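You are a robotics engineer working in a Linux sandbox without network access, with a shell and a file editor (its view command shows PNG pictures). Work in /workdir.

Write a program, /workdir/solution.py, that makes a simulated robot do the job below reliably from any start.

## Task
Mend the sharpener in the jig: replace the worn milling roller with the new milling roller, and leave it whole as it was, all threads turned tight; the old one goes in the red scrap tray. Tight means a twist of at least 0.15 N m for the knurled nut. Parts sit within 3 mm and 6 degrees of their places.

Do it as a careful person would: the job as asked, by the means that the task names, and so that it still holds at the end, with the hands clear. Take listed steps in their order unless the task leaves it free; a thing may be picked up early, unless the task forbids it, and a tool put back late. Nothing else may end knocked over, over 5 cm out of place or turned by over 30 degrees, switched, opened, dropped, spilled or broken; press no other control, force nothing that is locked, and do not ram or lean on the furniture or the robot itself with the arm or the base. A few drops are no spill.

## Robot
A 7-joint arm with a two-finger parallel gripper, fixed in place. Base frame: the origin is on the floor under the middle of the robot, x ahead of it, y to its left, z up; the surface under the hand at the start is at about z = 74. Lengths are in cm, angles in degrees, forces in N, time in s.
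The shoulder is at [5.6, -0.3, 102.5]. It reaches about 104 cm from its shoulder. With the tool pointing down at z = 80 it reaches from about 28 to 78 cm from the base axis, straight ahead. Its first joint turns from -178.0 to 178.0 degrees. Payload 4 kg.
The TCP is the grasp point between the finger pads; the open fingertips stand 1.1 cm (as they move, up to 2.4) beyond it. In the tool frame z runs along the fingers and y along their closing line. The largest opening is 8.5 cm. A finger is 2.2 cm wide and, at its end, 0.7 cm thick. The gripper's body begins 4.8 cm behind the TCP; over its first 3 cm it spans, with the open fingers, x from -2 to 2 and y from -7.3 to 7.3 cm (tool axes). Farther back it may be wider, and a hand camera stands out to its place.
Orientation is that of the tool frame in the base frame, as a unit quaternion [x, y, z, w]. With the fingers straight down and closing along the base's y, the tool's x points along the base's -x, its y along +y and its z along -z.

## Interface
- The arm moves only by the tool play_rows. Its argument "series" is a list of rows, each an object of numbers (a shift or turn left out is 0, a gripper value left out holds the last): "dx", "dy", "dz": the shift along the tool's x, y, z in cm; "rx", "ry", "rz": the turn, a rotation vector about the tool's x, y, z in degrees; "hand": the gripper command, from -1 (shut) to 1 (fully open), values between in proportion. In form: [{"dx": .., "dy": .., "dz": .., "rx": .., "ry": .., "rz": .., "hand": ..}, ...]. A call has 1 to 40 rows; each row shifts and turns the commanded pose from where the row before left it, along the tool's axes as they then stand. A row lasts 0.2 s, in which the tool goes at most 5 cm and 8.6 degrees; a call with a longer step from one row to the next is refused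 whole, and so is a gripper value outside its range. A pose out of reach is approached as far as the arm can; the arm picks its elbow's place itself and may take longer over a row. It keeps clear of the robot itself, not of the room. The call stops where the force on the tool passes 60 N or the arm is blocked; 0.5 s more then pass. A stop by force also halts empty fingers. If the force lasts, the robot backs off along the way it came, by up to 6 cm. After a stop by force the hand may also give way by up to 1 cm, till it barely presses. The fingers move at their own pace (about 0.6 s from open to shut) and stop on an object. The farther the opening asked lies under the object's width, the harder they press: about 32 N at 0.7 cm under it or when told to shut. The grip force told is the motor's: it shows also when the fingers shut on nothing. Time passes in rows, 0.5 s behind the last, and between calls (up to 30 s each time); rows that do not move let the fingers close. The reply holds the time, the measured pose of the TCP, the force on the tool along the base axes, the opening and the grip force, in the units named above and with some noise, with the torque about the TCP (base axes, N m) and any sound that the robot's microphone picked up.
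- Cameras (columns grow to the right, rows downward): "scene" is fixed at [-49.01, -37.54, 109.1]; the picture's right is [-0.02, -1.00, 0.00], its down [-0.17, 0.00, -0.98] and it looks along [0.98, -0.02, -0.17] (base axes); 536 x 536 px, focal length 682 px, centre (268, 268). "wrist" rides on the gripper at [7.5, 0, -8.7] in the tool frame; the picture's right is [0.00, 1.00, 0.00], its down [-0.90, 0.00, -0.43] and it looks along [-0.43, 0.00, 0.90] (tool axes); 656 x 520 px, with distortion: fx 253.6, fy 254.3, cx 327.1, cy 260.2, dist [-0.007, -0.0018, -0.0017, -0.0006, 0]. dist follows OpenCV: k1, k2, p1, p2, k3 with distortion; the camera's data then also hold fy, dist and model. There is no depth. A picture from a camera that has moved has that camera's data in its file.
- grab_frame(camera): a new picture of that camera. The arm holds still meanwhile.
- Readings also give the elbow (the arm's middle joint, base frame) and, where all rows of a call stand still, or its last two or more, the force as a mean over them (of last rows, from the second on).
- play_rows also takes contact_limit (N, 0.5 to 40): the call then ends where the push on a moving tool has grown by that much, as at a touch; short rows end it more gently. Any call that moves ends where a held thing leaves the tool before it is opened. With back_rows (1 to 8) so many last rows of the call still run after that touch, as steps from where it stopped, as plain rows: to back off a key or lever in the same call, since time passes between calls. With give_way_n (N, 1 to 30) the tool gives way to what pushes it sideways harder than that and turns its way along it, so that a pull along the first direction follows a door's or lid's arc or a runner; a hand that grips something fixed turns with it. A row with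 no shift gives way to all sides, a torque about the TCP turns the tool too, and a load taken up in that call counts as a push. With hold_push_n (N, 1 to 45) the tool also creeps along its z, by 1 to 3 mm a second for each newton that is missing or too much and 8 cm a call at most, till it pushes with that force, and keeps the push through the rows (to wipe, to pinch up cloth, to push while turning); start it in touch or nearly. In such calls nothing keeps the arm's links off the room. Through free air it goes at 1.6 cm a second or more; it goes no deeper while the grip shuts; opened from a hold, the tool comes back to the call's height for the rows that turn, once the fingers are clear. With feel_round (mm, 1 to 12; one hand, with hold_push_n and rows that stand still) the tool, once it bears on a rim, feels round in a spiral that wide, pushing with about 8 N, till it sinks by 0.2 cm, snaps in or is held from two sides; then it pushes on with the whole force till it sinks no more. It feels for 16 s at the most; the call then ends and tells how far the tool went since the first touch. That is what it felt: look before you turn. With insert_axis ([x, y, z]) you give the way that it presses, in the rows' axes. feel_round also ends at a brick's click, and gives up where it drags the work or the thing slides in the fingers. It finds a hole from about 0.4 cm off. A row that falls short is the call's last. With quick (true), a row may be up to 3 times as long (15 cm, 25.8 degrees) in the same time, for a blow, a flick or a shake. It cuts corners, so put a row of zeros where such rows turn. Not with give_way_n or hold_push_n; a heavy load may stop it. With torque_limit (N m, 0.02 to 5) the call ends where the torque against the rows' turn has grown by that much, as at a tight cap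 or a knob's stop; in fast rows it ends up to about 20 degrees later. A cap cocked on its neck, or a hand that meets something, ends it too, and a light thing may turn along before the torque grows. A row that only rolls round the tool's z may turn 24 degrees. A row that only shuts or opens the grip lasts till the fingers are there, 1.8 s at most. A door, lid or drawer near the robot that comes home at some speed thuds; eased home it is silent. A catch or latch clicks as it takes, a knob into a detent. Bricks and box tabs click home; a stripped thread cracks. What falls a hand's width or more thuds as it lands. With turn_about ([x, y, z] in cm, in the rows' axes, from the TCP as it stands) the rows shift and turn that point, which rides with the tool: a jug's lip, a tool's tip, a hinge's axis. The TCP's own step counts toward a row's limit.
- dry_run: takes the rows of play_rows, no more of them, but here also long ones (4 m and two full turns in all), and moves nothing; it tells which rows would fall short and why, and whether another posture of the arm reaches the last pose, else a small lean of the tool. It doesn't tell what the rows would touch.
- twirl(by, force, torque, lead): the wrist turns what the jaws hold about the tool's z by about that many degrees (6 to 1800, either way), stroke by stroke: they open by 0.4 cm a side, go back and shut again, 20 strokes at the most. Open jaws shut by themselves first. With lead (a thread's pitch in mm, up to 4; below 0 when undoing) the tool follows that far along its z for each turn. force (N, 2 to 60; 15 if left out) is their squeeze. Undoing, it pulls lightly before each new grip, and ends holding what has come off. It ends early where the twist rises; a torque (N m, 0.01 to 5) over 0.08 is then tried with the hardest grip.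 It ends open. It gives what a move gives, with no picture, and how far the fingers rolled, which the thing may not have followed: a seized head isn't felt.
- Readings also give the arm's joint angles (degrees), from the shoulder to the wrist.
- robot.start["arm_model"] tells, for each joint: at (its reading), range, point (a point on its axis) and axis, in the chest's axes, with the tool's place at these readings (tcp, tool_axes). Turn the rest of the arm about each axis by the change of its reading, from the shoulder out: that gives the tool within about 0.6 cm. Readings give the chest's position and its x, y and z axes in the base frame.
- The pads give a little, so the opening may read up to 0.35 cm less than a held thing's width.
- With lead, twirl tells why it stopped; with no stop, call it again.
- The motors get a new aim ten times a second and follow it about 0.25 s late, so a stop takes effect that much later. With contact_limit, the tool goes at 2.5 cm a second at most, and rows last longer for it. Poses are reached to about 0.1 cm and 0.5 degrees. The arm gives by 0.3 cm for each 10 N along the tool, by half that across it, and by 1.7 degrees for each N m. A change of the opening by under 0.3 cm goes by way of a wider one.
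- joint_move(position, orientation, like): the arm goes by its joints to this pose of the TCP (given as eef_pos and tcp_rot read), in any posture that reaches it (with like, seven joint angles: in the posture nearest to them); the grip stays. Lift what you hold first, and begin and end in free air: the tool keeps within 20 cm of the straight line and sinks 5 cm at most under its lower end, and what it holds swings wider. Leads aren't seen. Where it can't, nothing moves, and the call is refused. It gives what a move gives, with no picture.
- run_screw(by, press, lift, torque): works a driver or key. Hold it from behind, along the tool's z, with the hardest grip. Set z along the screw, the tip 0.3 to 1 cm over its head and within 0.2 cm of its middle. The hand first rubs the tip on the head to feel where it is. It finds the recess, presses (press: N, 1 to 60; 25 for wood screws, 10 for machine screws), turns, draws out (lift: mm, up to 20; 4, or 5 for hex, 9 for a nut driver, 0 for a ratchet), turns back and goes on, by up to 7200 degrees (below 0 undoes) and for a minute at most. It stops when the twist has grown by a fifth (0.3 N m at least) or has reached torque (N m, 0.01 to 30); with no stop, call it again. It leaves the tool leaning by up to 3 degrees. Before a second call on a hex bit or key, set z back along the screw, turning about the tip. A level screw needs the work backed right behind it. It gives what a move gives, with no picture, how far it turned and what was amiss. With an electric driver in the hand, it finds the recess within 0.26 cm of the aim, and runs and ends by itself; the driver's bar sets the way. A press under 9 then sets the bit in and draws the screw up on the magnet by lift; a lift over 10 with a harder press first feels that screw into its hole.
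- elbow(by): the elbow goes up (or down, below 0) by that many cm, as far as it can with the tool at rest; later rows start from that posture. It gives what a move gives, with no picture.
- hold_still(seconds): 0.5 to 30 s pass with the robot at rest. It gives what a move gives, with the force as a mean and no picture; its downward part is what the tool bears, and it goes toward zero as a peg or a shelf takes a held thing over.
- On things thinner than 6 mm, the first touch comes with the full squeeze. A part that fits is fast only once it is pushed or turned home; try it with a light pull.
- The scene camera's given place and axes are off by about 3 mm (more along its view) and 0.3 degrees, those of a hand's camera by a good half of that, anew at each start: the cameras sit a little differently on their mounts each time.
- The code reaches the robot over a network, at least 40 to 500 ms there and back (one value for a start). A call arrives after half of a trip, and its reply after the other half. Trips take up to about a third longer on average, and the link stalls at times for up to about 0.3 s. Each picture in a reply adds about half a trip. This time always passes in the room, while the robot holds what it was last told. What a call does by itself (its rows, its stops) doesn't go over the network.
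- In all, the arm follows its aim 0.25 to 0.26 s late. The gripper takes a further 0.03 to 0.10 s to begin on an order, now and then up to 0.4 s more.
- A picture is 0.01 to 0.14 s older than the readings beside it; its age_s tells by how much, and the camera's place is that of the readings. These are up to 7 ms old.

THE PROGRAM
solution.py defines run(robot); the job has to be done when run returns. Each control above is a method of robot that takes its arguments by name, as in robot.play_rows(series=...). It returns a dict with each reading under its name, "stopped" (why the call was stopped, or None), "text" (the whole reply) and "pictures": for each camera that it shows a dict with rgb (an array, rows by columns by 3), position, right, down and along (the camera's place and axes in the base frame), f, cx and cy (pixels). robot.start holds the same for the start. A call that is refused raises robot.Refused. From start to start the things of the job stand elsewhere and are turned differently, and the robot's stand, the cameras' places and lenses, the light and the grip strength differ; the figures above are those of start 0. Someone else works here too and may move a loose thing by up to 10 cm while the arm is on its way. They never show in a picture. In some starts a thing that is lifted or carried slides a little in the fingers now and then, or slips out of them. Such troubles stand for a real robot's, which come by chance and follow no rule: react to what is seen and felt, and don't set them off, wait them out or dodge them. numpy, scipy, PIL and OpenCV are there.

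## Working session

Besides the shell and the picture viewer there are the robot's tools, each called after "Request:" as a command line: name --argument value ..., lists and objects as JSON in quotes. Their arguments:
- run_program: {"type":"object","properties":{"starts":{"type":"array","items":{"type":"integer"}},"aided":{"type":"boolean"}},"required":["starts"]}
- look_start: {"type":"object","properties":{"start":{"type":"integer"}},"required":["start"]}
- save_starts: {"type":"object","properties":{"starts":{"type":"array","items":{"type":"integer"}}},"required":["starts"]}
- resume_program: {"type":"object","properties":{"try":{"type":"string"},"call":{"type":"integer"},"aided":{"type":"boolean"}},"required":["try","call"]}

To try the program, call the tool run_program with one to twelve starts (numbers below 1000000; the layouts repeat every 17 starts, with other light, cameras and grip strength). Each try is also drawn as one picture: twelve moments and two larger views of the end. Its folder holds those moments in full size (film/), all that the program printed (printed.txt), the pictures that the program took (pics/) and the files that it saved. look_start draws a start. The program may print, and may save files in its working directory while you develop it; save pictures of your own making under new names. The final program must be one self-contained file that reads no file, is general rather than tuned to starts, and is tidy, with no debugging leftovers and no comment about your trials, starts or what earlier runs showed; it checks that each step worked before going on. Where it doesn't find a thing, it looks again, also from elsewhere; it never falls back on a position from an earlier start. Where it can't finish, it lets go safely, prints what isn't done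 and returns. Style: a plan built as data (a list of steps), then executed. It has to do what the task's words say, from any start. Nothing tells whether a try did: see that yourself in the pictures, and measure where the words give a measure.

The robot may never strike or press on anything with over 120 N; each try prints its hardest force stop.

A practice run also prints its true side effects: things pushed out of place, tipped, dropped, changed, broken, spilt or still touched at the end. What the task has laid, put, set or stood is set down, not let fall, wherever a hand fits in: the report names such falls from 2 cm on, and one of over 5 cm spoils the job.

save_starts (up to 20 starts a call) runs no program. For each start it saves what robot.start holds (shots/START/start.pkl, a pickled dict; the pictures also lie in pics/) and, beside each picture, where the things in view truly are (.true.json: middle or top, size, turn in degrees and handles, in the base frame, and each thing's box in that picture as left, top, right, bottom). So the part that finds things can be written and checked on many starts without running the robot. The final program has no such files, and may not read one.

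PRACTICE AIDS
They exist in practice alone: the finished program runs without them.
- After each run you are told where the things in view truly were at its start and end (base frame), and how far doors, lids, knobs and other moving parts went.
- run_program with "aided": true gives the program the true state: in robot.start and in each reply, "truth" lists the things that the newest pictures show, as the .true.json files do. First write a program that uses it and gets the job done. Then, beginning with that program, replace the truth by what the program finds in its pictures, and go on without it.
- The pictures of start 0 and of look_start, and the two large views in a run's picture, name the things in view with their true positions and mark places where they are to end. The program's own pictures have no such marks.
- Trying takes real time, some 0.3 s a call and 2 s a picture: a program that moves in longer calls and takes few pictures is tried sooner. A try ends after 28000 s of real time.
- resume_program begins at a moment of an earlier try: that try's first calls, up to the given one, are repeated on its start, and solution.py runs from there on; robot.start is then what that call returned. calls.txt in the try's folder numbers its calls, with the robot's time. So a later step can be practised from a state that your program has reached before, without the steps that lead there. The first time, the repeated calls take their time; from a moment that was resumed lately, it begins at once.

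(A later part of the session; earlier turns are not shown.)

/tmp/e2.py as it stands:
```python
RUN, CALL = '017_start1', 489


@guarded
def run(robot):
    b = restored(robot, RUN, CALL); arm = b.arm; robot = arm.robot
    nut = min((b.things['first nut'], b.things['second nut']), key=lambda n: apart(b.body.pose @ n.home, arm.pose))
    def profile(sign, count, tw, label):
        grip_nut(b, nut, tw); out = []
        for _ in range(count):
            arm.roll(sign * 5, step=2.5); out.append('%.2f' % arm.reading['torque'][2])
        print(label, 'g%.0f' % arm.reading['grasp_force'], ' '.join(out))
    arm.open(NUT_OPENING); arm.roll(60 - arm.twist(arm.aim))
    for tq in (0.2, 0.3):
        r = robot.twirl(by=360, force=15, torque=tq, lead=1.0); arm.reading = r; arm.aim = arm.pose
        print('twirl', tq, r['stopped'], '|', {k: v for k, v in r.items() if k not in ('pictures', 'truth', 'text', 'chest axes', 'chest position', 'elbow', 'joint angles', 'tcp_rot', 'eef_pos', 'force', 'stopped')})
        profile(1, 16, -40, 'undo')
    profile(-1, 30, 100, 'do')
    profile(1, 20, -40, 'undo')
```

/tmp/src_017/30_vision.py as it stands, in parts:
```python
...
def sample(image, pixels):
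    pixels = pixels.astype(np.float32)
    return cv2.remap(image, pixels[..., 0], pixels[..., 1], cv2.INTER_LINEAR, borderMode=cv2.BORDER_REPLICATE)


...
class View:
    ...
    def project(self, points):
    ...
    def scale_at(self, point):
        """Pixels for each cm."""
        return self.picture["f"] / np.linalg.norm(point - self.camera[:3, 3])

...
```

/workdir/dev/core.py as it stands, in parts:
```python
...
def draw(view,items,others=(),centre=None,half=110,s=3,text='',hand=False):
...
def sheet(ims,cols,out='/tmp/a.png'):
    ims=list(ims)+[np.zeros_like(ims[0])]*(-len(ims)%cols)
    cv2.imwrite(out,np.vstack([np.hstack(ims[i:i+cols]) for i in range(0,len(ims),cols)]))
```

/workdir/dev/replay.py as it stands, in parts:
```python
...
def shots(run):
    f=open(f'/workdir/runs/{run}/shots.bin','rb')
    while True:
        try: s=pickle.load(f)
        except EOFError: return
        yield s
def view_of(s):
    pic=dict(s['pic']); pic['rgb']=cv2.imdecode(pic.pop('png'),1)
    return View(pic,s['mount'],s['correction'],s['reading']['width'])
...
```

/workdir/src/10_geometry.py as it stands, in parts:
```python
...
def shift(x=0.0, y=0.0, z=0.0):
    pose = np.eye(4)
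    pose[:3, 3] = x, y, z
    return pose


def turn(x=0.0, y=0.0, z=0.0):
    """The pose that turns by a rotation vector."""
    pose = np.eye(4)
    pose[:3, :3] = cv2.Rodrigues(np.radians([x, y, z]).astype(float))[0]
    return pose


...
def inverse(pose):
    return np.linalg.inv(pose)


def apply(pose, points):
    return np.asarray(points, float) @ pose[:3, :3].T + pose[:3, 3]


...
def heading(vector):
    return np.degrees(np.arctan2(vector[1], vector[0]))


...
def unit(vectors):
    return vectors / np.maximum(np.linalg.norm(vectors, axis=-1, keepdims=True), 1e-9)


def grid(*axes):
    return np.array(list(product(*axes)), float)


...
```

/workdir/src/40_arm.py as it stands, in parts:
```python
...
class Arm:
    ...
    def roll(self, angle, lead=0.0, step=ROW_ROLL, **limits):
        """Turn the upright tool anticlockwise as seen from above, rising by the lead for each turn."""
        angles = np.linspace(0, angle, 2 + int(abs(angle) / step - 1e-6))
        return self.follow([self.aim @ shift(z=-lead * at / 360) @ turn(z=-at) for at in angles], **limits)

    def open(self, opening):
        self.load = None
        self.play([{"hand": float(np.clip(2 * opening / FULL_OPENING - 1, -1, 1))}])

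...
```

```bash
cd /workdir; cat src/55_handling.py
```

```text
# ---------------------------------------------------------------------------------------------
# Handling parts
# ---------------------------------------------------------------------------------------------

FINGER_ROOM = 1.5
HOVER = 1.5
SEATED, HOP, GIVE = 0.65, 0.6, 0.4
SPACING, PROBES = 2.5, 9
STEEPEST = 60
DRAG = 6.0


def grasp(part, lean=0, along=0):
    """The tool's pose in the frame of a part that it grips."""
    grip = part.kind.grip
    height = grip.height if abs(lean) <= 30 else grip.waist
    return shift(along, 0, height) @ turn(y=lean) @ DOWN @ shift(z=grip.bite - fingertip(grip.width))


def grasps(bench, part, most_lean):
    """Tool poses that grip a part where it lies, the handiest first."""
    tilt, rated = tilt_of(part.pose), []
    if not part.kind.period:
        part.pose = placed(turn(z=heading(part.pose[:3, 2])) @ turn(y=tilt), part.pose[:3, 3])
    spins = range(0, 360, 180 if part.kind.period or 25 < tilt < 155 else 30)
    for spin, lean, along in product(spins, range(-180, 180, 15), part.kind.grip.shifts):
        tool = part.pose @ turn(z=spin) @ grasp(part, lean, along)
        slant = 180 - tilt_of(tool)
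        if slant <= most_lean + 1:
            cost = bench.arm.strain(tool) + lean ** 2 / 60 + 3 * abs(along)
            rated += [(-cost - 20 * lift, raised(tool, lift)) for lift in (0, 0.2, 0.4, 0.7)
                      if lift < 0.25 + np.sin(np.radians(slant))]
    return [tool for _, tool in best_first(rated)]


def hand_fits(bench, tool, openings, others, give=0.0):
    """Whether the arm gets to a pose from above, and the hand, at these openings, touches none of the others."""
    if not (bench.arm.reaches(tool) and bench.arm.reaches(bench.above(tool))):
        return False
    hand = [(fingers(opening), 0.04 - give) for opening in openings] + [(WRIST, 0.6 - give)]
    return (all(bottom(shape, tool) > bench.table + margin for shape, margin in hand)
            and all(gap_between(shape, tool, others) > margin for shape, margin in hand)
            and (tilt_of(tool) > 160 or bench.arm.can_pass(bench.above(tool), tool)))


def has_room(bench, tool, part, give=0.0):
    """Whether the hand fits round a part, both shut on it and open."""
    width = part.kind.grip.width
    return hand_fits(bench, tool, (width, width + FINGER_ROOM), bench.others(part), give)


def placing(bench, part, hold, goals, most_lean=STEEPEST + 15, give=0.0):
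    """The handiest tool pose that brings a part, held so, to the first goal that allows it; or None."""
    arm, twist = bench.arm, bench.arm.twist(part.pose @ inverse(hold))
    for goal in goals:
        tools = [goal @ turn(z=spin) @ inverse(hold) for spin in range(0, 360, 360 if part.kind.period else 15)]
        for tool in sorted(tools, key=lambda tool: arm.strain(tool) + abs(arm.twist(tool) - twist) / 60):
            if 180 - tilt_of(tool) <= most_lean + 1 and has_room(bench, tool, part, give):
                return tool
    return None


def plan_grasp(bench, part, goals, most_lean):
    """A tool pose that grips a part so that it can be brought to one of the goals; or None."""
    for tool in grasps(bench, part, most_lean) if goals else []:
        if placing(bench, part, inverse(tool) @ part.pose, goals, most_lean) is not None and has_room(bench, tool, part):
            return tool
    return None


def beside_jig(bench, aside, ahead):
    """A point of the table, so far to the side away from the tray and so far ahead of the jig."""
    side = -np.sign(apply(inverse(bench.jig.pose), bench.tray.middle)[0])
    return apply(bench.jig.pose, [side * aside, ahead, 0])


def survey_table(bench):
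    """Take the wide view from which free spots are chosen."""
    bench.overview = bench.look_over(beside_jig(bench, 16, -7))


def free_spots(bench, part, tilt=0):
    """Poses for a part on bare table within reach, the nearest to its stand first."""
    jig, view, others = bench.jig.pose, bench.overview, bench.others(part)
    wish = beside_jig(bench, *part.stand)
    points = apply(jig, grid(around(30, 2), range(-18, 3, 2), [0]))
    table = 1 + np.bincount(view.plain_areas(points))[1:].argmax()
    half = np.ptp(part.shape.skin, axis=0)[:2] / 2 + 1.2 if tilt == 0 else [part.shape.radius + 1.5] * 2
    patch = apply(placed(jig, 0), grid(around(half[0], 0.3), around(half[1], 0.3), [0]))
    spots = []
    for point in sorted(points, key=lambda at: np.linalg.norm(at - wish)):
        facing = turn(z=bench.arm.bearing(point))
        spot = resting(part.shape, facing @ turn(y=-tilt) if tilt else placed(jig, 0), point)
        if (len(spots) < 4 and all(apart(spot, other) > 4.5 for other in spots)
                and bench.arm.reaches(bench.above(placed(facing @ DOWN, point)))
                and np.all(view.plain_areas(point + patch) == table)
                and gap_between(part.shape, spot, others) > SPACING and view.shows(point + patch, others).all()):
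            spots.append(spot)
    return [spot @ turn(z=spin) for spot in spots for spin in ((0, 180) if part.kind.period else (0,))]


def take_hold(bench, part, hold):
    part.mounted = False
    bench.held, bench.hold, bench.arm.load = part, hold, part.kind.grip.width


def draw_clear(bench):
    """Draw the held part off whatever it sits on or over; tells whether it came."""
    pose = bench.arm.aim @ bench.hold
    axis = pose[:3, 2] if tilt_of(pose) < 30 else UP
    return not bench.arm.push(shift(*axis * max(bench.lifts([bench.arm.aim])[0], HOP)) @ bench.arm.aim, CAREFUL, BUMP)


def pick(bench, part, tool):
    """Grip a part as planned, after a last look at it, and draw it clear."""
    arm, width = bench.arm, part.kind.grip.width
    hold = inverse(tool) @ part.pose
    bench.travel(bench.above(tool))
    arm.open(width + FINGER_ROOM)
    bench.travel(raised(tool, 2 * HOVER))
    arm.settle(raised(tool, 2 * HOVER), 0.15)
    if not part.mounted:
        view = arm.look()
        rated = bench.rate(part, [*bench.views, view], [part.pose])
        if not rated or support([view], part.shape, rated[0][1], bench.others(part)) < 0.7 * part.kind.proof:
            raise Trouble(f"the {part.name} is no longer where it was")
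        part.pose = rated[0][1]
        tool = part.pose @ inverse(hold)
    if arm.feel(tool, CAREFUL, BUMP):
        raise Trouble(f"the fingers don't get round the {part.name}")
    arm.settle(tool, 0.08)
    arm.close_on(width)
    error = inverse(arm.pose) @ tool
    take_hold(bench, part, shift(error[0, 3], 0, error[2, 3]) @ turn(y=rotation_of(error)[1]) @ hold)
    if not draw_clear(bench):
        arm.move(tool, CAREFUL)
        let_go(bench)
        raise Trouble(f"the {part.name} is stuck")


def check_grip(bench, view):
    """See how the held part sits between the pads: it may have tipped or slid."""
    part, grip = bench.held, bench.held.kind.grip
    others, pose = bench.others(part), view.tool @ bench.hold
    pads = view.tool @ shift(z=fingertip(grip.width) - grip.bite)
    slips = [(0.05, np.zeros(6), (0.05, 0.03, 0.05, 0.1, 0.5, 0.1))]
    slips += [(0, (0, 0, 0, 0, tip, 0), (0.05, 0.03, 0.05, 0.1, 4, 0.1)) for tip in (-12, -8, -4, 4, 8, 12)]
    slips += [(0, (0, 0, slide, 0, 0, 0), (0.05, 0.03, 0.3, 0.1, 0.5, 0.1)) for slide in (-0.5, -0.25, 0.25, 0.5, 0.75)]
    rated = []
    for bonus, slip, spread in slips:
        guess = fitted([view], part.shape, pivoted(pose, pads, slip), pads, spread, others, reaches=(3, 2, 1.5))
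        rated.append((bonus + support([view], part.shape, guess, others), guess))
    bench.hold = inverse(view.tool) @ best_first(rated)[0][1]


def probes(count):
    """Level offsets in a widening spiral."""
    return (0.17 * np.sqrt(k) * np.array([np.cos(2.4 * k), np.sin(2.4 * k), 0]) for k in range(count))


def lower(bench, tool):
    """Lower the held part till something bears it; gives how far the tool then is above its goal."""
    if not bench.arm.push(raised(tool, -SEATED), SLOW, TOUCH):
        raise Trouble(f"nothing bears the {bench.held.name} where it should")
    return bench.arm.pose[2, 3] - tool[2, 3]


def seat(bench, tool, slack):
    """Lower the held part till it is home; where it catches, wiggle it, and then try beside the spot."""
    arm, lowest, centre, offsets = bench.arm, np.inf, tool, probes(PROBES)
    while (offset := next(offsets, None)) is not None:
        target = shift(*offset) @ centre
        if arm.feel(raised(target, arm.aim[2, 3] - tool[2, 3]), SLOW, TOUCH):
            continue
        before, height = np.inf, lower(bench, target)
        while slack / 5 < height < before - 0.2:
            arm.wiggle((arm.aim @ bench.hold)[:3, 3])
            before, height = height, lower(bench, target)
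        if height <= slack:
            return
        if height < lowest - 0.4:
            lowest, centre, offsets = height, target, islice(probes(PROBES), 1, None)
        arm.move(raised(arm.aim, HOP), SLOW)
    raise Trouble(f"the {bench.held.name} doesn't go down to its place")


def let_go(bench):
    """Open the fingers a little and draw them up."""
    arm = bench.arm
    if bench.held:
        bench.held.pose, bench.held = arm.pose @ bench.hold, None
    arm.open(arm.opening + FINGER_ROOM)
    arm.move(raised(arm.aim, 2 * HOVER), CAREFUL)


def put(bench, goals, entry=0.0):
    """Set the held part down at the first goal that suits; entry is the height of what it slides over."""
    arm, part = bench.arm, bench.held
    for _ in range(3):
        tool = placing(bench, part, bench.hold, goals, give=GIVE)
        if tool is None:
            break
        goal = tool @ bench.hold
        bench.carry(raised(tool, entry + HOVER))
        check_grip(bench, arm.look())
        tool = goal @ inverse(bench.hold)
        if has_room(bench, tool, part, GIVE):
            arm.settle(raised(tool, entry + SEATED))
            if entry:
                seat(bench, tool, min(SEATED, 0.55 * entry))
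            elif lower(bench, tool) > SEATED:
                raise Trouble(f"something is under the {part.name}")
            return let_go(bench)
    raise Trouble(f"the {part.name} can't be set down as it is held")


def drags(bench, part):
    """Ways to drag a part clear of the other things and toward its stand, with poses of the shut hand behind it."""
    others, wish, floor = bench.others(part), beside_jig(bench, *part.stand), bottom(part.shape, part.pose)
    least, facing, rated = min(gap_between(part.shape, part.pose, others), 0.3) - 0.15, bench.arm.bearing(part.middle), []
    for angle in range(0, 360, 30) if floor < bench.table + 1 else []:
        way = turn(z=angle)[:3, 0]
        gaps = [gap_between(part.shape, shift(*far * way) @ part.pose, others) for far in np.linspace(1, DRAG, 6)]
        if min(gaps) > least:
            rated.append((min(gaps[-1], 3) - 0.5 * np.linalg.norm(part.middle + DRAG * way - wish), way))
    for (_, way), lean, behind, twist in product(best_first(rated), (0, 15, 30), np.arange(0, part.shape.radius + 2.5, 0.5),
                                                 (135, -135, 90, -90, 45, -45)):
        tool = turn(z=facing) @ turn(y=-lean) @ turn(z=twist) @ DOWN @ shift(z=-fingertip(0))
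        tool = shift(*(part.middle - behind * way)[:2], floor + 0.3 - bottom(fingers(0), tool)) @ tool
        yield tool, shift(*(DRAG + 1) * way) @ tool


def drag(bench, part):
    """Drag a part that can't be gripped a little way into the open."""
    for start, end in drags(bench, part):
        if hand_fits(bench, start, [0], bench.others(), -0.2) and hand_fits(bench, end, [0], bench.others(part)):
            bench.travel(bench.above(start))
            bench.arm.open(0)
            bench.travel(start)
            bench.arm.feel(end, CAREFUL, BUMP)
            part.pose = shift(*(bench.arm.pose - start)[:2, 3] * DRAG / (DRAG + 1)) @ part.pose
            bench.arm.move(shift(*0.5 * unit((start - end)[:3, 3])) @ bench.arm.aim, CAREFUL)
            return let_go(bench)
    raise Trouble(f"the {part.name} can't be got at where it lies")


def set_aside(bench, part):
    """Move a part that was just seen to a free spot: upright, a quarter turn nearer to that, or as it lies."""
    for tilt in (0, 90, tilt_of(part.pose)):
        goals = free_spots(bench, part, tilt)
        tool = plan_grasp(bench, part, goals, STEEPEST)
        if tool is not None:
            pick(bench, part, tool)
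            return put(bench, goals)
    drag(bench, part)


def fetch(bench, part, goals):
    """Pick up a part that was just seen, in a grip that suits the goals; if need be, stand it up first."""
    for _ in range(4):
        tool = plan_grasp(bench, part, goals, STEEPEST / 2)
        if tool is not None:
            return pick(bench, part, tool)
        set_aside(bench, part)
        bench.locate(part)
    raise Trouble(f"there is no fit grip on the {part.name}")


def clear_hand(bench):
    """Leave the hand empty and in free air, setting down what it holds."""
    if bench.held and bench.arm.load:
        if not draw_clear(bench):
            return let_go(bench)
        put(bench, free_spots(bench, bench.held) + free_spots(bench, bench.held, 90))
    elif bench.held or bench.arm.aim[2, 3] < bench.table + TRAVEL_HEIGHT - 1:
        let_go(bench)
    bench.travel(bench.above(bench.arm.aim))
```

```bash
cd /workdir; cat src/60_steps.py; cat dev/trace.py dev/stress.py
```

```text
# ---------------------------------------------------------------------------------------------
# The steps
# ---------------------------------------------------------------------------------------------

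STROKE, MOST_STROKES = 288, 14
NUT_OPENING, PAD_GIVE = 3.4, 0.05
SNUG, TIGHT, TIGHT_ENOUGH = 0.1, 0.3, 0.24     # N m
ATTEMPTS = 6


def is_at(part, goal, distance=0.35, angle=8):
    error = inverse(goal) @ likest(part.kind, part.pose, goal)
    return (np.linalg.norm(apply(error, part.shape.middle) - part.shape.middle) < distance and tilt_of(error) < angle
            and (not part.kind.period or abs(yaw_of(error)) < angle))


def on_stud(bench, nut):
    return is_at(nut, raised(bench.body.pose @ nut.home, THREAD_LENGTH / 2), THREAD_LENGTH / 2 + 0.25, 12)


def in_tray(bench, part):
    points = apply(inverse(bench.tray.pose) @ part.pose, part.shape.skin)
    return np.all(np.abs(points[:, :2]) < TRAY_INSIDE) and points[:, 2].min() < TRAY_FLOOR + 0.5


def find_sharpener(bench):
    """Find the sharpener near the red tray; its frame has y pointing away from the robot."""
    for thing in bench.things.values():
        thing.pose = None
    spot = red_spot(bench.arm.robot.grab_frame(camera="scene")["pictures"]["scene"], bench.table)
    sharpener = Thing("sharpener", SHARPENER_KIND)
    bench.search(sharpener, bench.arm.pose[:3, 3] if spot is None else spot)
    outward = sharpener.pose[:3, 1] @ (sharpener.middle - bench.arm.base) > 0
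    bench.jig.pose = bench.body.pose = sharpener.pose @ turn(z=0 if outward else 180)
    bench.table = sharpener.pose[2, 3]
    for thing in bench.things.values():
        if thing.home is not None:
            bench.mount(thing)


def feel_height(bench):
    """Touch the boss of the sharpener's top, and so learn how high everything stands."""
    arm, opening = bench.arm, 1.0
    boss = bench.things["top"].pose @ shift(z=BOSS_TOP + fingertip(opening))
    tool = min((boss @ turn(z=spin) @ DOWN for spin in (0, 180)), key=arm.strain)
    bench.travel(bench.above(tool))
    arm.open(opening)
    bench.travel(raised(tool, HOVER))
    if not arm.push(raised(tool, -HOVER), SLOW, TOUCH):
        raise Trouble("the fingertips didn't meet the sharpener's top")
    rise = arm.pose[2, 3] + PAD_GIVE - tool[2, 3]
    bench.table += rise
    for thing in bench.things.values():
        thing.pose = None if thing.pose is None else raised(thing.pose, rise)
    arm.move(raised(tool, 2 * HOVER), CAREFUL)
    arm.open(FULL_OPENING)


def survey(bench):
    """Find the sharpener, and from views all round it, how the camera sits on the hand."""
    find_sharpener(bench)
    side, top = bench.arm.side, bench.things["top"]
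    views = [bench.look_from(bench.vantage(bench.body.middle, side * twist, TRAVEL_HEIGHT + extra))
             for twist, extra in ((140, 0), (70, 6), (0, 0), (-70, 6), (-140, 0))]
    for _ in range(2):
        bench.examine(views, MOUNT_SPREAD)
    if support(views, TOP, top.pose, bench.others(top)) < TOP_KIND.proof:
        raise Trouble("the views of the sharpener don't agree")
    feel_height(bench)
    bench.examine(views, MOUNT_SPREAD)


def find_stock(bench):
    """Find the tray, and the holder with the new roller on it."""
    for thing in (bench.tray, bench.holder):
        bench.search(thing, bench.body.middle)
    bench.things["new roller"].pose = raised(bench.holder.pose, HOLDER_SEAT)


def at_nut(bench, nut, twist):
    """The tool's pose, at a twist, round a nut that is home."""
    home = (bench.body.pose @ nut.home)[:3, 3]
    return placed(turn(z=bench.arm.bearing(home) + twist), home) @ grasp(nut)


def reach_nut(bench, nut, twist):
    """Bring the open fingers down round a nut on its stud."""
    tool = at_nut(bench, nut, twist)
    bench.travel(bench.above(tool))
    bench.arm.open(NUT_OPENING + 0.6)
    bench.arm.settle(raised(tool, 2 * HOVER), 0.15)
    if bench.arm.feel(tool, CAREFUL, BUMP):
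        raise Trouble(f"the fingers don't get round the {nut.name}")


def grip_nut(bench, nut, twist):
    """Let go of a nut on its stud, turn the fingers round it to a twist, and grip it anew."""
    arm = bench.arm
    arm.open(NUT_OPENING)
    arm.roll(twist - arm.twist(arm.aim))
    arm.settle(at_nut(bench, nut, twist), 0.14)
    arm.close_on(nut.kind.grip.width)


def unscrew(bench, nut):
    """Turn a nut till it comes off at a light pull; ends holding it."""
    arm = bench.arm
    reach_nut(bench, nut, -STROKE / 2)
    left = bench.body.pose[2, 3] + nut.home[2, 3] + THREAD_LENGTH - nut.pose[2, 3]
    for _ in range(MOST_STROKES):
        grip_nut(bench, nut, -STROKE / 2)
        arm.roll(STROKE, PITCH)
        left -= STROKE / 360 * PITCH
        level = arm.aim
        if left < 0 and not arm.push(raised(level, HOVER), SLOW, TOUCH):
            return take_hold(bench, nut, inverse(grasp(nut)) @ shift(z=THREAD_LENGTH - PITCH))
        if left < 0:
            arm.move(level, SLOW)
    raise Trouble(f"the {nut.name} doesn't come off")


def tighten(bench, nut):
    """Turn a nut on bit by bit, feeling the twist; gives the highest twist that it bore twice."""
    twists = [0.0]
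    grip_nut(bench, nut, STROKE / 2)
    for _ in range(30):
        bench.arm.roll(-5, step=2.5)
        twists = sorted(twists + [bench.arm.reading["torque"][2]])
        if twists[-2] > TIGHT:
            break
    return twists[-2]


def take_off(bench, name):
    """Take a part off the sharpener and leave it standing on the table."""
    part = bench.things[name]
    survey_table(bench)
    for _ in range(4):
        bench.locate(part)
        if tilt_of(part.pose) < 3 and abs(part.pose[2, 3] - bench.table) < 0.3:
            return
        if part.kind is NUT_KIND and on_stud(bench, part):
            unscrew(bench, part)
            put(bench, free_spots(bench, part))
        else:
            set_aside(bench, part)
    raise Trouble(f"the {name} doesn't stay on the table")


def find_roller(bench):
    """See on which side of the open body the worn roller stands: the new one belongs there."""
    worn, views = bench.things["worn roller"], bench.look_at(bench.body.middle)
    bench.examine(views)
    rated = bench.rate(worn, views, [bench.body.pose @ home for home in ROLLER_HOMES])
    if not rated or rated[0][0] < worn.kind.proof:
        raise Trouble("the worn roller doesn't show in the body")
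    worn.home = bench.things["new roller"].home = min(ROLLER_HOMES, key=lambda home: apart(bench.body.pose @ home, rated[0][1]))
    bench.mount(worn)


def scrap(bench, name):
    """See to it that a part is in the tray."""
    part = bench.things[name]
    survey_table(bench)
    if apart(part.pose, bench.tray.pose) > 3:
        bench.locate(bench.tray)
    bench.locate(part)
    if in_tray(bench, part):
        return
    floor = raised(bench.tray.pose, TRAY_FLOOR)
    goals = [floor] + [resting(part.shape, floor @ turn(z=spin) @ turn(y=90), floor[:3, 3]) for spin in range(0, 360, 30)]
    fetch(bench, part, goals)
    put(bench, goals)
    bench.locate(part)
    if not in_tray(bench, part):
        raise Trouble(f"the {name} isn't in the tray")


def slide_on(bench, part, goal, entry):
    """Fetch a part and slide it down over the pin or studs whose tips are at a height on the body."""
    fetch(bench, part, [bench.body.pose @ goal])
    put(bench, [bench.body.pose @ goal], entry - goal[2, 3])
    bench.locate(part)


def put_on(bench, name, entry):
    """See to it that a part is home in the sharpener."""
    part = bench.things[name]
    survey_table(bench)
    bench.locate(bench.body)
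    bench.locate(part)
    if not is_at(part, bench.body.pose @ part.home):
        slide_on(bench, part, part.home, entry)
        if not is_at(part, bench.body.pose @ part.home):
            raise Trouble(f"the {name} isn't home")
    bench.mount(part)


def screw_on(bench, name):
    """Put a nut on its stud, run it down and turn it tight."""
    arm, nut = bench.arm, bench.things[name]
    survey_table(bench)
    bench.locate(bench.body)
    bench.locate(nut)
    if not on_stud(bench, nut):
        slide_on(bench, nut, raised(nut.home, THREAD_LENGTH), STUD_TOP)
        if not on_stud(bench, nut):
            raise Trouble(f"the {name} isn't on its stud")
    reach_nut(bench, nut, STROKE / 2)
    for _ in range(MOST_STROKES):
        grip_nut(bench, nut, STROKE / 2)
        if arm.roll(-STROKE, PITCH, torque_limit=SNUG) and tighten(bench, nut) > TIGHT_ENOUGH:
            break
    else:
        raise Trouble(f"the {name} doesn't get tight")
    let_go(bench)
    bench.locate(nut)
    if not is_at(nut, bench.body.pose @ nut.home):
        raise Trouble(f"the {name} is tight before it is home")
    bench.mount(nut)


PLAN = [
    ("survey the sharpener", survey),
    ("find the tray and the new roller", find_stock),
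    ("take off the first nut", take_off, "first nut"),
    ("take off the second nut", take_off, "second nut"),
    ("take off the top", take_off, "top"),
    ("take off the ring gear", take_off, "ring gear"),
    ("find the worn roller", find_roller),
    ("put the worn roller in the tray", scrap, "worn roller"),
    ("put in the new roller", put_on, "new roller", PIN_TOP),
    ("put on the ring gear", put_on, "ring gear", STUD_TOP),
    ("put on the top", put_on, "top", STUD_TOP),
    ("screw on the second nut", screw_on, "second nut"),
    ("screw on the first nut", screw_on, "first nut"),
    ("see that the worn roller is still in the tray", scrap, "worn roller"),
]


def perform(bench, label, action, *arguments):
    """Do a step, starting over with an empty hand where it goes wrong; tells whether it got done."""
    for _ in range(ATTEMPTS):
        try:
            clear_hand(bench)
            action(bench, *arguments)
            return True
        except (Trouble, bench.arm.robot.Refused) as trouble:
            print(f"{label}: {trouble}")
    return False


def run(robot):
    bench = Bench(robot)
    left = list(PLAN)
    while left and perform(bench, *left[0]):
        left.pop(0)
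    perform(bench, "clear the hand", clear_hand)
    print("Not done: " + "; ".join(step[0] for step in left) if left else "The sharpener is mended.")


# ======================= development trace (not part of the final program) =======================
import pickle as _pickle, time as _time, traceback as _tb
np.set_printoptions(suppress=True, precision=2, linewidth=250)
_LOG = open('log.txt', 'w', buffering=1)
_S = dict(n=0, t=0.0, truth=[], depth=0, bench=None, k=0)
_SHOTS = open('shots.bin', 'wb')
_NAMES = {'first nut': 'knurled nut', 'second nut': 'knurled nut', 'top': 'sharpener top', 'ring gear': 'ring gear',
          'worn roller': 'worn milling roller', 'new roller': 'new milling roller', 'scrap tray': 'scrap tray',
          'roller holder': 'roller holder', 'body': 'sharpener body'}
def _log(*a):
    print('%4d %6.1f' % (_S['n'], _S['t']), ' ' * _S['depth'], *a, file=_LOG)
def _err(thing, pose=None):
    pose = thing.pose if pose is None else pose
    ts = [t for t in _S['truth'] or [] if t['name'] == _NAMES.get(thing.name) and 'centre' in t]
    if not ts or pose is None: return ''
    sk = apply(pose, thing.shape.skin); m = apply(pose, thing.shape.middle)
    t = min(ts, key=lambda t: np.linalg.norm(m - t['centre']))
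    return 'ERR %s true tilt %s%s' % (m - t['centre'], t.get('tilt'), ' dyaw %.1f' % wrap(yaw_of(pose) - t['yaw'], thing.kind.period) if thing.kind.period else '')
def _p(pose): return '%s t%.1f y%.1f' % (pose[:3, 3], tilt_of(pose), yaw_of(pose))
class _Robot:
    def __init__(s, r): s.r = r; s.start = r.start; s.Refused = r.Refused
    def __getattr__(s, name):
        def call(**k):
            o = getattr(s.r, name)(**k); _S['n'] += 1; _S['t'] = o.get('time_s', _S['t'])
            if name == 'grab_frame':
                _S['truth'] = o.get('truth'); b = _S['bench']; pic = dict(o['pictures'][k['camera']])
                pic['png'] = cv2.imencode('.png', pic.pop('rgb'))[1]
                b.others()
                _pickle.dump(dict(n=_S['n'], cam=k['camera'], pic=pic, truth=o.get('truth'), mount=b.arm.mount, correction=b.arm.correction,
                                  reading={a: v for a, v in b.arm.reading.items() if a not in ('pictures', 'truth')}, table=b.table, held=b.held and b.held.name, hold=b.hold,
                                  things={t.name: (t.pose, t.mounted, t.home) for t in b.things.values()}), _SHOTS); _SHOTS.flush()
            if 'eef_pos' in o:
                print('%4d %6.1f      .' % (_S['n'], _S['t']), name, len(k.get('series', [])), {a: v for a, v in k.items() if a != 'series'} or '', np.array(o['eef_pos']), 'j7 %.0f' % o['joint angles'][-1],
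                      'F', np.array(o.get('mean force', o['force'])), 'tz %.2f w %.2f g %.0f' % (o['torque'][2], o['width'], o['grasp_force']), (o['stopped'] or '')[:60], file=_LOG)
            return o
        return call
def _wrap(owner, name, after=None, before=None):
    get, put_ = (owner.__getitem__, owner.__setitem__) if isinstance(owner, dict) else (lambda n: getattr(owner, n), lambda n, v: setattr(owner, n, v))
    f = get(name)
    def g(*a, **k):
        if before: before(*a, **k)
        _S['depth'] += 1; t0 = _time.process_time()
        try: r = f(*a, **k)
        except Exception as e:
            _S['depth'] -= 1
            if not getattr(e, 'told', 0): _log('!!', name, repr(e)); e.told = 1
            raise
        _S['depth'] -= 1; _S['cpu'] = _time.process_time() - t0
        if after: after(r, *a, **k)
        return r
    put_(name, g)
_G = globals()
_wrap(Bench, '__init__', lambda r, b, robot: _S.update(bench=b))
_wrap(_G, 'perform', before=lambda b, label, *a: _log('=====', label))
_wrap(Bench, 'rate', lambda r, b, th, vs, gs: _log('rate', th.name, len(vs), 'views', len(gs), 'guesses', np.array([x[0] for x in r]), *([_p(r[0][1]), 'tone', np.array(tone(vs, th.shape, r[0][1], b.others(th))), _err(th, r[0][1])] if r else [])))
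_wrap(Bench, 'recognise', lambda r, b, th, *a: _log('recognise', th.name, r, 'cpu %.1f' % _S['cpu']))
_wrap(Bench, 'search', before=lambda b, th, p: _log('SEARCH', th.name, p))
_wrap(Bench, 'examine', lambda r, b, vs, *a: _log('examine', _p(b.body.pose), 'in jig', (inverse(b.jig.pose) @ b.body.pose)[:2, 3], 'corr', b.arm.correction[:3, 3], rotation_of(b.arm.correction), _err(b.body),
      {t.name[:6]: round(float(support(vs, t.shape, t.pose, b.others(t))), 2) for t in b.things.values() if t.mounted}))
_wrap(_G, 'plan_grasp', lambda r, b, part, goals, ml: _log('plan', part.name, len(goals), 'goals', None if r is None else '%s lean %.0f twist %.0f' % (r[:3, 3], 180 - tilt_of(r), b.arm.twist(r)), 'cpu %.1f' % _S['cpu']))
_wrap(_G, 'drag', lambda r, b, part: _log('DRAGGED', part.name, _p(part.pose), 'cpu %.1f' % _S['cpu']), lambda b, part: _log('DRAG', part.name, _p(part.pose)))
_wrap(_G, 'pick', before=lambda b, part, tool: _log('PICK', part.name))
_wrap(_G, 'put', before=lambda b, goals, *a, **k: _log('PUT', b.held.name, _p(goals[0]) if len(goals) else None))
def _grip_after(r, b, view):
    d = inverse(_S['hold']) @ b.hold
    _log('grip', b.held.name, 'moved', (b.hold - _S['hold'])[:3, 3], 'tip %.1f' % tilt_of(d), 'support %.2f' % support([view], b.held.shape, view.tool @ b.hold, b.others(b.held)), _err(b.held, view.tool @ b.hold))
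_wrap(_G, 'check_grip', _grip_after, lambda b, v: _S.update(hold=b.hold))
_wrap(_G, 'seat', lambda r, b, tool, sl: _log('SEATED', b.held.name, 'after', _S['k'], 'pushes; off', (b.arm.pose - tool)[:3, 3]), lambda b, tool, sl: _S.update(k=0))
_wrap(Arm, 'push', lambda r, a, goal, step, force: (_S.update(k=_S['k'] + 1), _log('push', r, 'short by', (a.pose - goal)[:3, 3])))
_wrap(_G, 'tighten', lambda r, b, nut: _log('TIGHTEN', nut.name, '%.3f' % r, 'twist %.0f' % b.arm.twist(b.arm.pose)))
_wrap(Arm, 'wiggle', lambda r, a, *p: _log('wiggle'))
_run = run
def run(robot):
    try: _run(_Robot(robot))
    except Exception:
        _log(_tb.format_exc()); print(_tb.format_exc()[-600:])
    _log('END cpu %.0f' % _time.process_time())


# ---- stress: let go of the part somewhere along some carries; skip the running down of the nuts
_RNG = np.random.default_rng()
_DROP = dict(on=False, count=0)
_follow, _carry = Arm.follow, Bench.carry
def _carry2(b, goal):
    name = b.held.name
    chance = DROP_CHANCE * (0.5 if _DROP.get(name, 0) >= 1 else 1) * (0 if _DROP.get(name, 0) >= 2 else 1)
    _DROP['on'] = _RNG.random() < chance
    if _DROP['on']: _DROP[name] = _DROP.get(name, 0) + 1
    _carry(b, goal)
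def _follow2(arm, poses, **limits):
    if not _DROP['on']: return _follow(arm, poses, **limits)
    _DROP['on'] = False; b = _S['bench']
    lengths = np.cumsum([np.linalg.norm((p - q)[:3, 3]) * (1 if p[2, 3] > b.table + 8 else 0.3) for p, q in zip(poses, poses[1:])])
    k = 1 + int(np.searchsorted(lengths, _RNG.random() * lengths[-1]))
    _follow(arm, poses[:k + 1], **limits)
    at = inverse(b.jig.pose) @ arm.pose @ b.hold
    _log('DROP', b.held.name, 'at', at[:3, 3]); print('DROP', b.held.name, at[:3, 3].round())
    width = arm.opening; arm.open(width + 0.7); arm.open(width - 1)
    raise Trouble('dropped')
Bench.carry, Arm.follow = _carry2, _follow2
def _screw_on(bench, name):
    nut = bench.things[name]
    survey_table(bench); bench.locate(bench.body); bench.locate(nut)
    if not on_stud(bench, nut):
        slide_on(bench, nut, raised(nut.home, THREAD_LENGTH), STUD_TOP)
        if not on_stud(bench, nut): raise Trouble(f"the {name} isn't on its stud")
PLAN[:] = [(s[0], _screw_on, *s[2:]) if s[1] is screw_on else s for s in PLAN]
_perform = perform
def perform(bench, label, action, *arguments):
    for _ in range(ATTEMPTS + 2):
        try:
            _log('=====', label); clear_hand(bench); action(bench, *arguments); return True
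        except (Trouble, bench.arm.robot.Refused) as trouble:
            if str(trouble) != 'dropped': print(f"{label}: {trouble}")
            if 'nowhere' in str(trouble) and _DROP.get('lost'): return False
            _DROP['lost'] = 'nowhere' in str(trouble)
    return False
DROP_CHANCE = 0.45
```

```bash
cd /workdir; cat dev/replay.py dev/core.py dev/lg.sh dev/resume.py dev/e2.py dev/sub.py; ls runs | tail -30; du -sh runs; df -h /workdir | tail -1
```

```text
exec(open('/workdir/dev/core.py').read())
def shots(run):
    f=open(f'/workdir/runs/{run}/shots.bin','rb')
    while True:
        try: s=pickle.load(f)
        except EOFError: return
        yield s
def view_of(s):
    pic=dict(s['pic']); pic['rgb']=cv2.imdecode(pic.pop('png'),1)
    return View(pic,s['mount'],s['correction'],s['reading']['width'])
class Stub:
    def __init__(s,n): s.start=pickle.load(open(f'/workdir/shots/{n}/start.pkl','rb'))
    def dry_run(s,**k): return {}
def bench_of(s,n=0):
    b=Bench(Stub(n)); b.arm.mount=s['mount']; b.arm.correction=s['correction']; b.arm.reading=s['reading']; b.arm.aim=b.arm.pose; b.table=s['table']
    for k,(p,m,h) in s['things'].items():
        t=b.things[k]; t.pose,t.mounted,t.home=p,m,h
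    if s['held']: b.held=b.things[s['held']]; b.hold=s['hold']
    return b
import glob,pickle,sys,time
exec(compile(''.join(open(f).read() for f in sorted(glob.glob('/workdir/src/[0-9]*.py'))),'core','exec'))
np.set_printoptions(suppress=True,precision=2,linewidth=200)
def tool_of(p,R):
    T=np.eye(4); T[:3,:3]=R; T[:3,3]=p; return T
def start_mount(n):
    s=pickle.load(open(f'/workdir/shots/{n}/start.pkl','rb'))
    return inverse(tool_of(s['eef_pos'],Rotation.from_quat(s['tcp_rot']).as_matrix()))@camera_pose(s['pictures']['wrist'])
def draw(view,items,others=(),centre=None,half=110,s=3,text='',hand=False):
    c=np.array([328,290]) if centre is None else view.project(np.array(centre)[None])[0].astype(int)
    c=np.clip(c,half,view.size-half); l,t=c-half
    im=cv2.resize(view.picture['rgb'][t:t+2*half,l:l+2*half,::-1],None,fx=s,fy=s,interpolation=cv2.INTER_CUBIC)
    im=(255*(im/255.)**0.7).astype(np.uint8)
    def dot(u,col):
        u=(u-[l,t]+0.5)*s-0.5; cv2.circle(im,(int(u[0]*16),int(u[1]*16)),14,col,-1,cv2.LINE_AA,4)
    items=list(items)
    for i,(sh,P) in enumerate(items):
        p,n=view.edges(sh,P,without(items,i)+list(others)); o=view.match(p,n,1.5)
        for u,k in zip(view.project(p),o): dot(u,(0,255,0) if abs(k)<1 else (0,0,255))
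    if hand:
        p,_=view.fingers.edges(apply(inverse(view.tool),view.camera[:3,3]))
        for u in view.project(apply(view.tool,p)): dot(u,(255,255,0))
    cv2.putText(im,text,(4,14),0,0.5,(0,255,255),1,cv2.LINE_AA)
    return im
def sheet(ims,cols,out='/tmp/a.png'):
    ims=list(ims)+[np.zeros_like(ims[0])]*(-len(ims)%cols)
    cv2.imwrite(out,np.vstack([np.hstack(ims[i:i+cols]) for i in range(0,len(ims),cols)]))
#!/bin/bash
# lg.sh run from to [v]
if [ -n "$4" ]; then awk -v a=$2 -v b=$3 '$1>=a && $1<=b' runs/$1/log.txt; else awk -v a=$2 -v b=$3 '$1>=a && $1<=b' runs/$1/log.txt | grep -v '      \. '; fi | sed 's/play_rows//; s/  */ /g' | cut -c1-190


def restored(robot, run, n):
    """A bench in the state of the last picture at or before call n of an earlier run."""
    f = open(f'/workdir/runs/{run}/shots.bin', 'rb'); last = None; views = []
    while True:
        try: s = _pickle.load(f)
        except EOFError: break
        if s['n'] > n: break
        last = s; views.append(s)
    layout = int(run.split('start')[1])
    first = _pickle.load(open(f'/workdir/shots/{layout}/start.pkl', 'rb'))
    robot = _Robot(robot); robot.start = first
    b = Bench(robot); s = last
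    b.arm.mount, b.arm.correction, b.table = s['mount'], s['correction'], s['table']
    b.arm.reading = robot.hold_still(seconds=0.5); b.arm.aim = b.arm.pose
    for k, (p, m, h) in s['things'].items():
        t = b.things[k]; t.pose, t.mounted, t.home = p, m, h
    if s['held']: take_hold(b, b.things[s['held']], s['hold'])
    return b
def guarded(f):
    def run(robot):
        try: f(robot)
        except Exception:
            _log(_tb.format_exc()); print(_tb.format_exc()[-900:])
    return run


@guarded
def run(robot):
    b = restored(robot, RUN, CALL); arm = b.arm; robot = arm.robot
    nut = min((b.things['first nut'], b.things['second nut']), key=lambda n: apart(b.body.pose @ n.home, arm.pose))
    def profile(sign, count, tw, label):
        grip_nut(b, nut, tw); out = []
        for _ in range(count):
            arm.roll(sign * 5, step=2.5); out.append('%.2f' % arm.reading['torque'][2])
        print(label, 'g%.0f' % arm.reading['grasp_force'], ' '.join(out))
    arm.open(NUT_OPENING); arm.roll(60 - arm.twist(arm.aim))
    for tq in (0.2, 0.3):
        r = robot.twirl(by=360, force=15, torque=tq, lead=1.0); arm.reading = r; arm.aim = arm.pose
        print('twirl', tq, r['stopped'], '|', {k: v for k, v in r.items() if k not in ('pictures', 'truth', 'text', 'chest axes', 'chest position', 'elbow', 'joint angles', 'tcp_rot', 'eef_pos', 'force', 'stopped')})
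        profile(1, 16, -40, 'undo')
    profile(-1, 30, 100, 'do')
    profile(1, 20, -40, 'undo')
def sub(p,*pairs):
    p='/workdir/'+p if '/' in p else '/workdir/src/'+p; s=open(p).read()
    for a,b in pairs:
        if isinstance(a,tuple):
            i=s.index(a[0]); j=s.index(a[1],i) if a[1] else len(s); s=s[:i]+b+s[j:]
        else:
            assert a in s,a; s=s.replace(a,b)
    open(p,'w').write(s)
017_start2
017_start3
017_start4
017_start7
017_start8
018_start1
019_start0
019_start11
019_start12
019_start14
019_start16
019_start2
019_start4
019_start5
019_start6
019_start7
019_start8
019_start9
020_start1
020_start10
020_start11
020_start13
020_start14
020_start15
020_start16
020_start3
020_start4
020_start5
020_start6
020_start7
4.0G	runs
/dev/vda        252G  5.4G   76G   7% /
```

```bash
cd /workdir; cp -r src /tmp/src_020; cat > dev/t9.py <<'E'
exec(open('/workdir/dev/replay.py').read())
ims=[]
for run,a,b_ in (('020_start3',381,563),('020_start15',445,543)):
    for s in shots(run):
        if a<=s['n']<=b_ and s['cam']=='wrist':
            t=[t for t in s['truth'] or [] if t['name']=='new milling roller' and 'centre' in t]
            if not t or s['held']: continue
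            v=view_of(s); c=np.array(t[0]['centre'])
            sc=v.scale_at(c)
            print(run,s['n'],c,t[0].get('tilt'),t[0].get('yaw'),'%.1f'%sc)
            if sc>7.5: ims.append(draw(v,[],centre=c,half=50,s=3,text='%d %.0f'%(s['n'],sc)))
print(t[0])
sheet(ims[:24],6)
E
python dev/t9.py
```

```text
020_start3 381 [ 23.  -43.3  74.7] 90 -139.0 8.8
020_start3 383 [ 23.  -43.3  74.7] 90 -139.0 8.8
020_start3 408 [ 23.  -43.3  74.7] 90 -139.0 15.3
020_start3 435 [ 43.7 -31.1  74.7] 90 -129.0 8.9
020_start3 437 [ 43.7 -31.1  74.7] 90 -129.0 8.8
020_start3 461 [ 43.7 -31.1  74.7] 90 -129.0 15.4
020_start3 478 [ 39.7 -29.7  74.7] 90 -131.0 8.8
020_start3 480 [ 39.7 -29.7  74.7] 90 -131.0 8.8
020_start3 503 [ 33.2 -32.6  74.7] 90 57.0 13.7
020_start3 508 [ 33.2 -32.6  74.7] 90 57.0 6.2
020_start3 510 [ 33.2 -32.6  74.7] 90 57.0 7.7
020_start3 512 [ 33.2 -32.6  74.7] 90 57.0 8.2
020_start3 514 [ 33.2 -32.6  74.7] 90 57.0 8.2
020_start3 516 [ 33.2 -32.6  74.7] 90 57.0 8.8
020_start3 518 [ 33.2 -32.6  74.7] 90 57.0 8.8
020_start3 520 [ 33.2 -32.6  74.7] 90 57.0 8.8
020_start3 546 [ 33.2 -32.6  74.7] 90 57.0 17.3
020_start3 555 [ 33.4 -32.9  74.7] 90 59.0 6.2
020_start3 557 [ 33.4 -32.9  74.7] 90 59.0 7.7
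020_start3 559 [ 33.4 -32.9  74.7] 90 59.0 8.3
020_start3 561 [ 33.4 -32.9  74.7] 90 59.0 8.8
020_start3 563 [ 33.4 -32.9  74.7] 90 59.0 8.8
020_start15 445 [ 26.  -51.9  74.7] 90 -134.0 8.7
020_start15 447 [ 26.  -51.9  74.7] 90 -134.0 8.8
020_start15 475 [ 26.  -51.9  74.7] 90 -134.0 17.9
020_start15 496 [ 26.9 -44.9  74.7] 90 24.0 8.8
020_start15 498 [ 26.9 -44.9  74.7] 90 24.0 8.8
020_start15 541 [ 33.4 -42.5  74.7] 90 -176.0 8.8
020_start15 543 [ 33.4 -42.5  74.7] 90 -176.0 8.8
{'name': 'new milling roller', 'centre': [33.4, -42.5, 74.7], 'size': [1.4, 1.4, 5.8], 'yaw': -176.0, 'tilt': 90, 'foot_top_z': [73.8, 75.5]}
```

View /tmp/a.png

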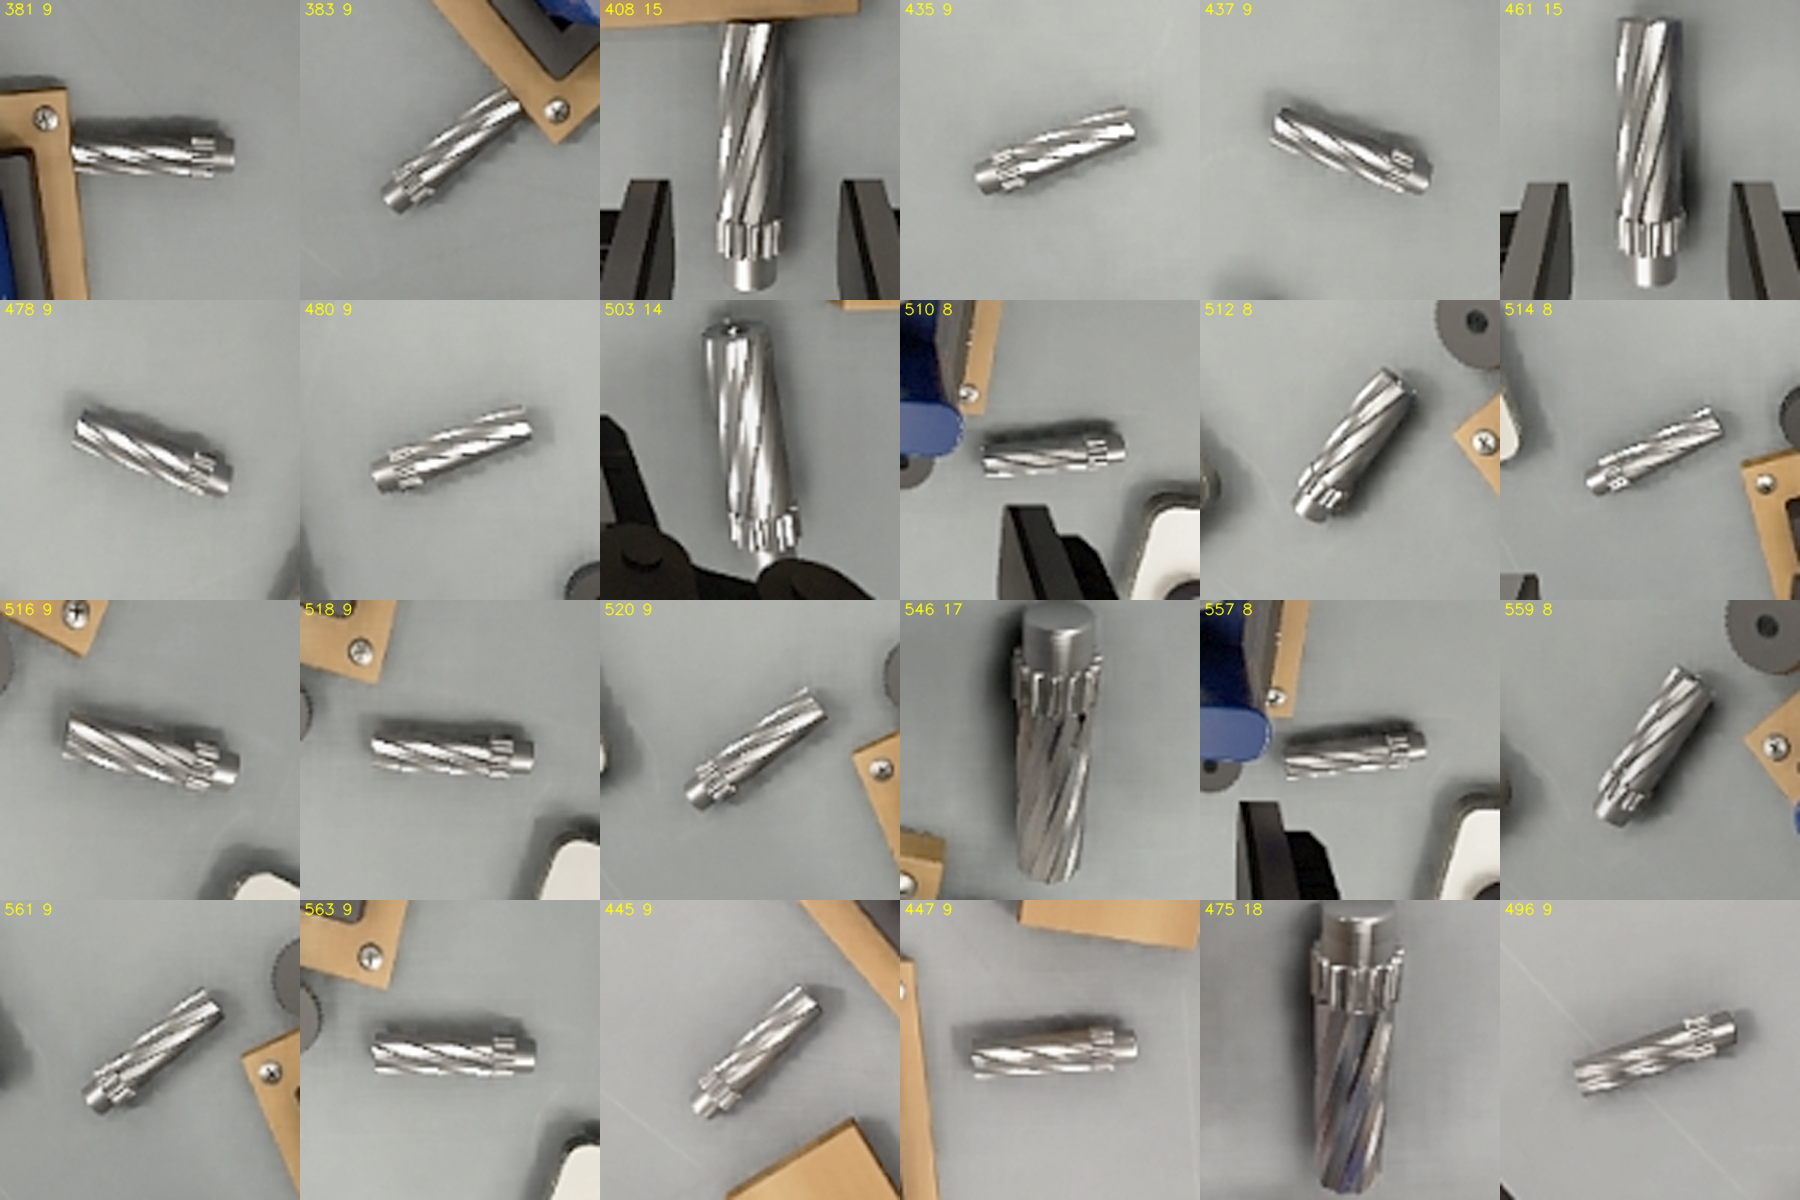

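```bash
cd /workdir; cat > dev/t9.py <<'E'
exec(open('/workdir/dev/replay.py').read())
import matplotlib; matplotlib.use('Agg'); import matplotlib.pyplot as plt
data=[]
for run,a,b_ in (('020_start3',381,563),('020_start15',445,543)):
    for s in shots(run):
        if a<=s['n']<=b_ and s['cam']=='wrist':
            t=[t for t in s['truth'] or [] if t['name']=='new milling roller' and 'centre' in t]
            if not t or s['held']: continue
            data.append((run,s,t[0]))
pickle.dump(data,open('/tmp/roll.pkl','wb'))
fig,ax=plt.subplots(7,4,figsize=(20,13)); ax=ax.ravel()
for k,(run,s,t) in enumerate(data[:28]):
    v=view_of(s); P=shift(*t['centre'])@turn(z=t['yaw'])@turn(y=90)@shift(z=-2.9)
    eye=apply(inverse(P),v.camera[:3,3]); h=heading(eye)
    zs=np.arange(-1.5,7.3,0.05); an=np.radians(h+np.linspace(-50,50,11))
    pts=np.stack([np.broadcast_to(0.6*np.cos(an),(len(zs),11)),np.broadcast_to(0.6*np.sin(an),(len(zs),11)),np.broadcast_to(zs[:,None],(len(zs),11))],-1)
    W=apply(P,pts); px=v.project(W); d=unit(v.project(W+0.05*P[:3,2])-px)
    dx,dy=sample(v.dx,px).mean(-1),sample(v.dy,px).mean(-1)
    ax[k].plot(zs,np.abs(dx*d[...,0]+dy*d[...,1]).mean(1)); ax[k].plot(zs,np.abs(dx*d[...,1]-dy*d[...,0]).mean(1)); ax[k].set_title('%d %.0f'%(s['n'],v.scale_at(P[:3,3]))); ax[k].grid(); ax[k].set_xticks(range(-1,8))
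plt.tight_layout(); plt.savefig('/tmp/a.png',dpi=80)
E
python dev/t9.py
```

```text
Traceback (most recent call last):
  File "/workdir/dev/t9.py", line 2, in <module>
    import matplotlib; matplotlib.use('Agg'); import matplotlib.pyplot as plt
    ^^^^^^^^^^^^^^^^^
ModuleNotFoundError: No module named 'matplotlib'
```

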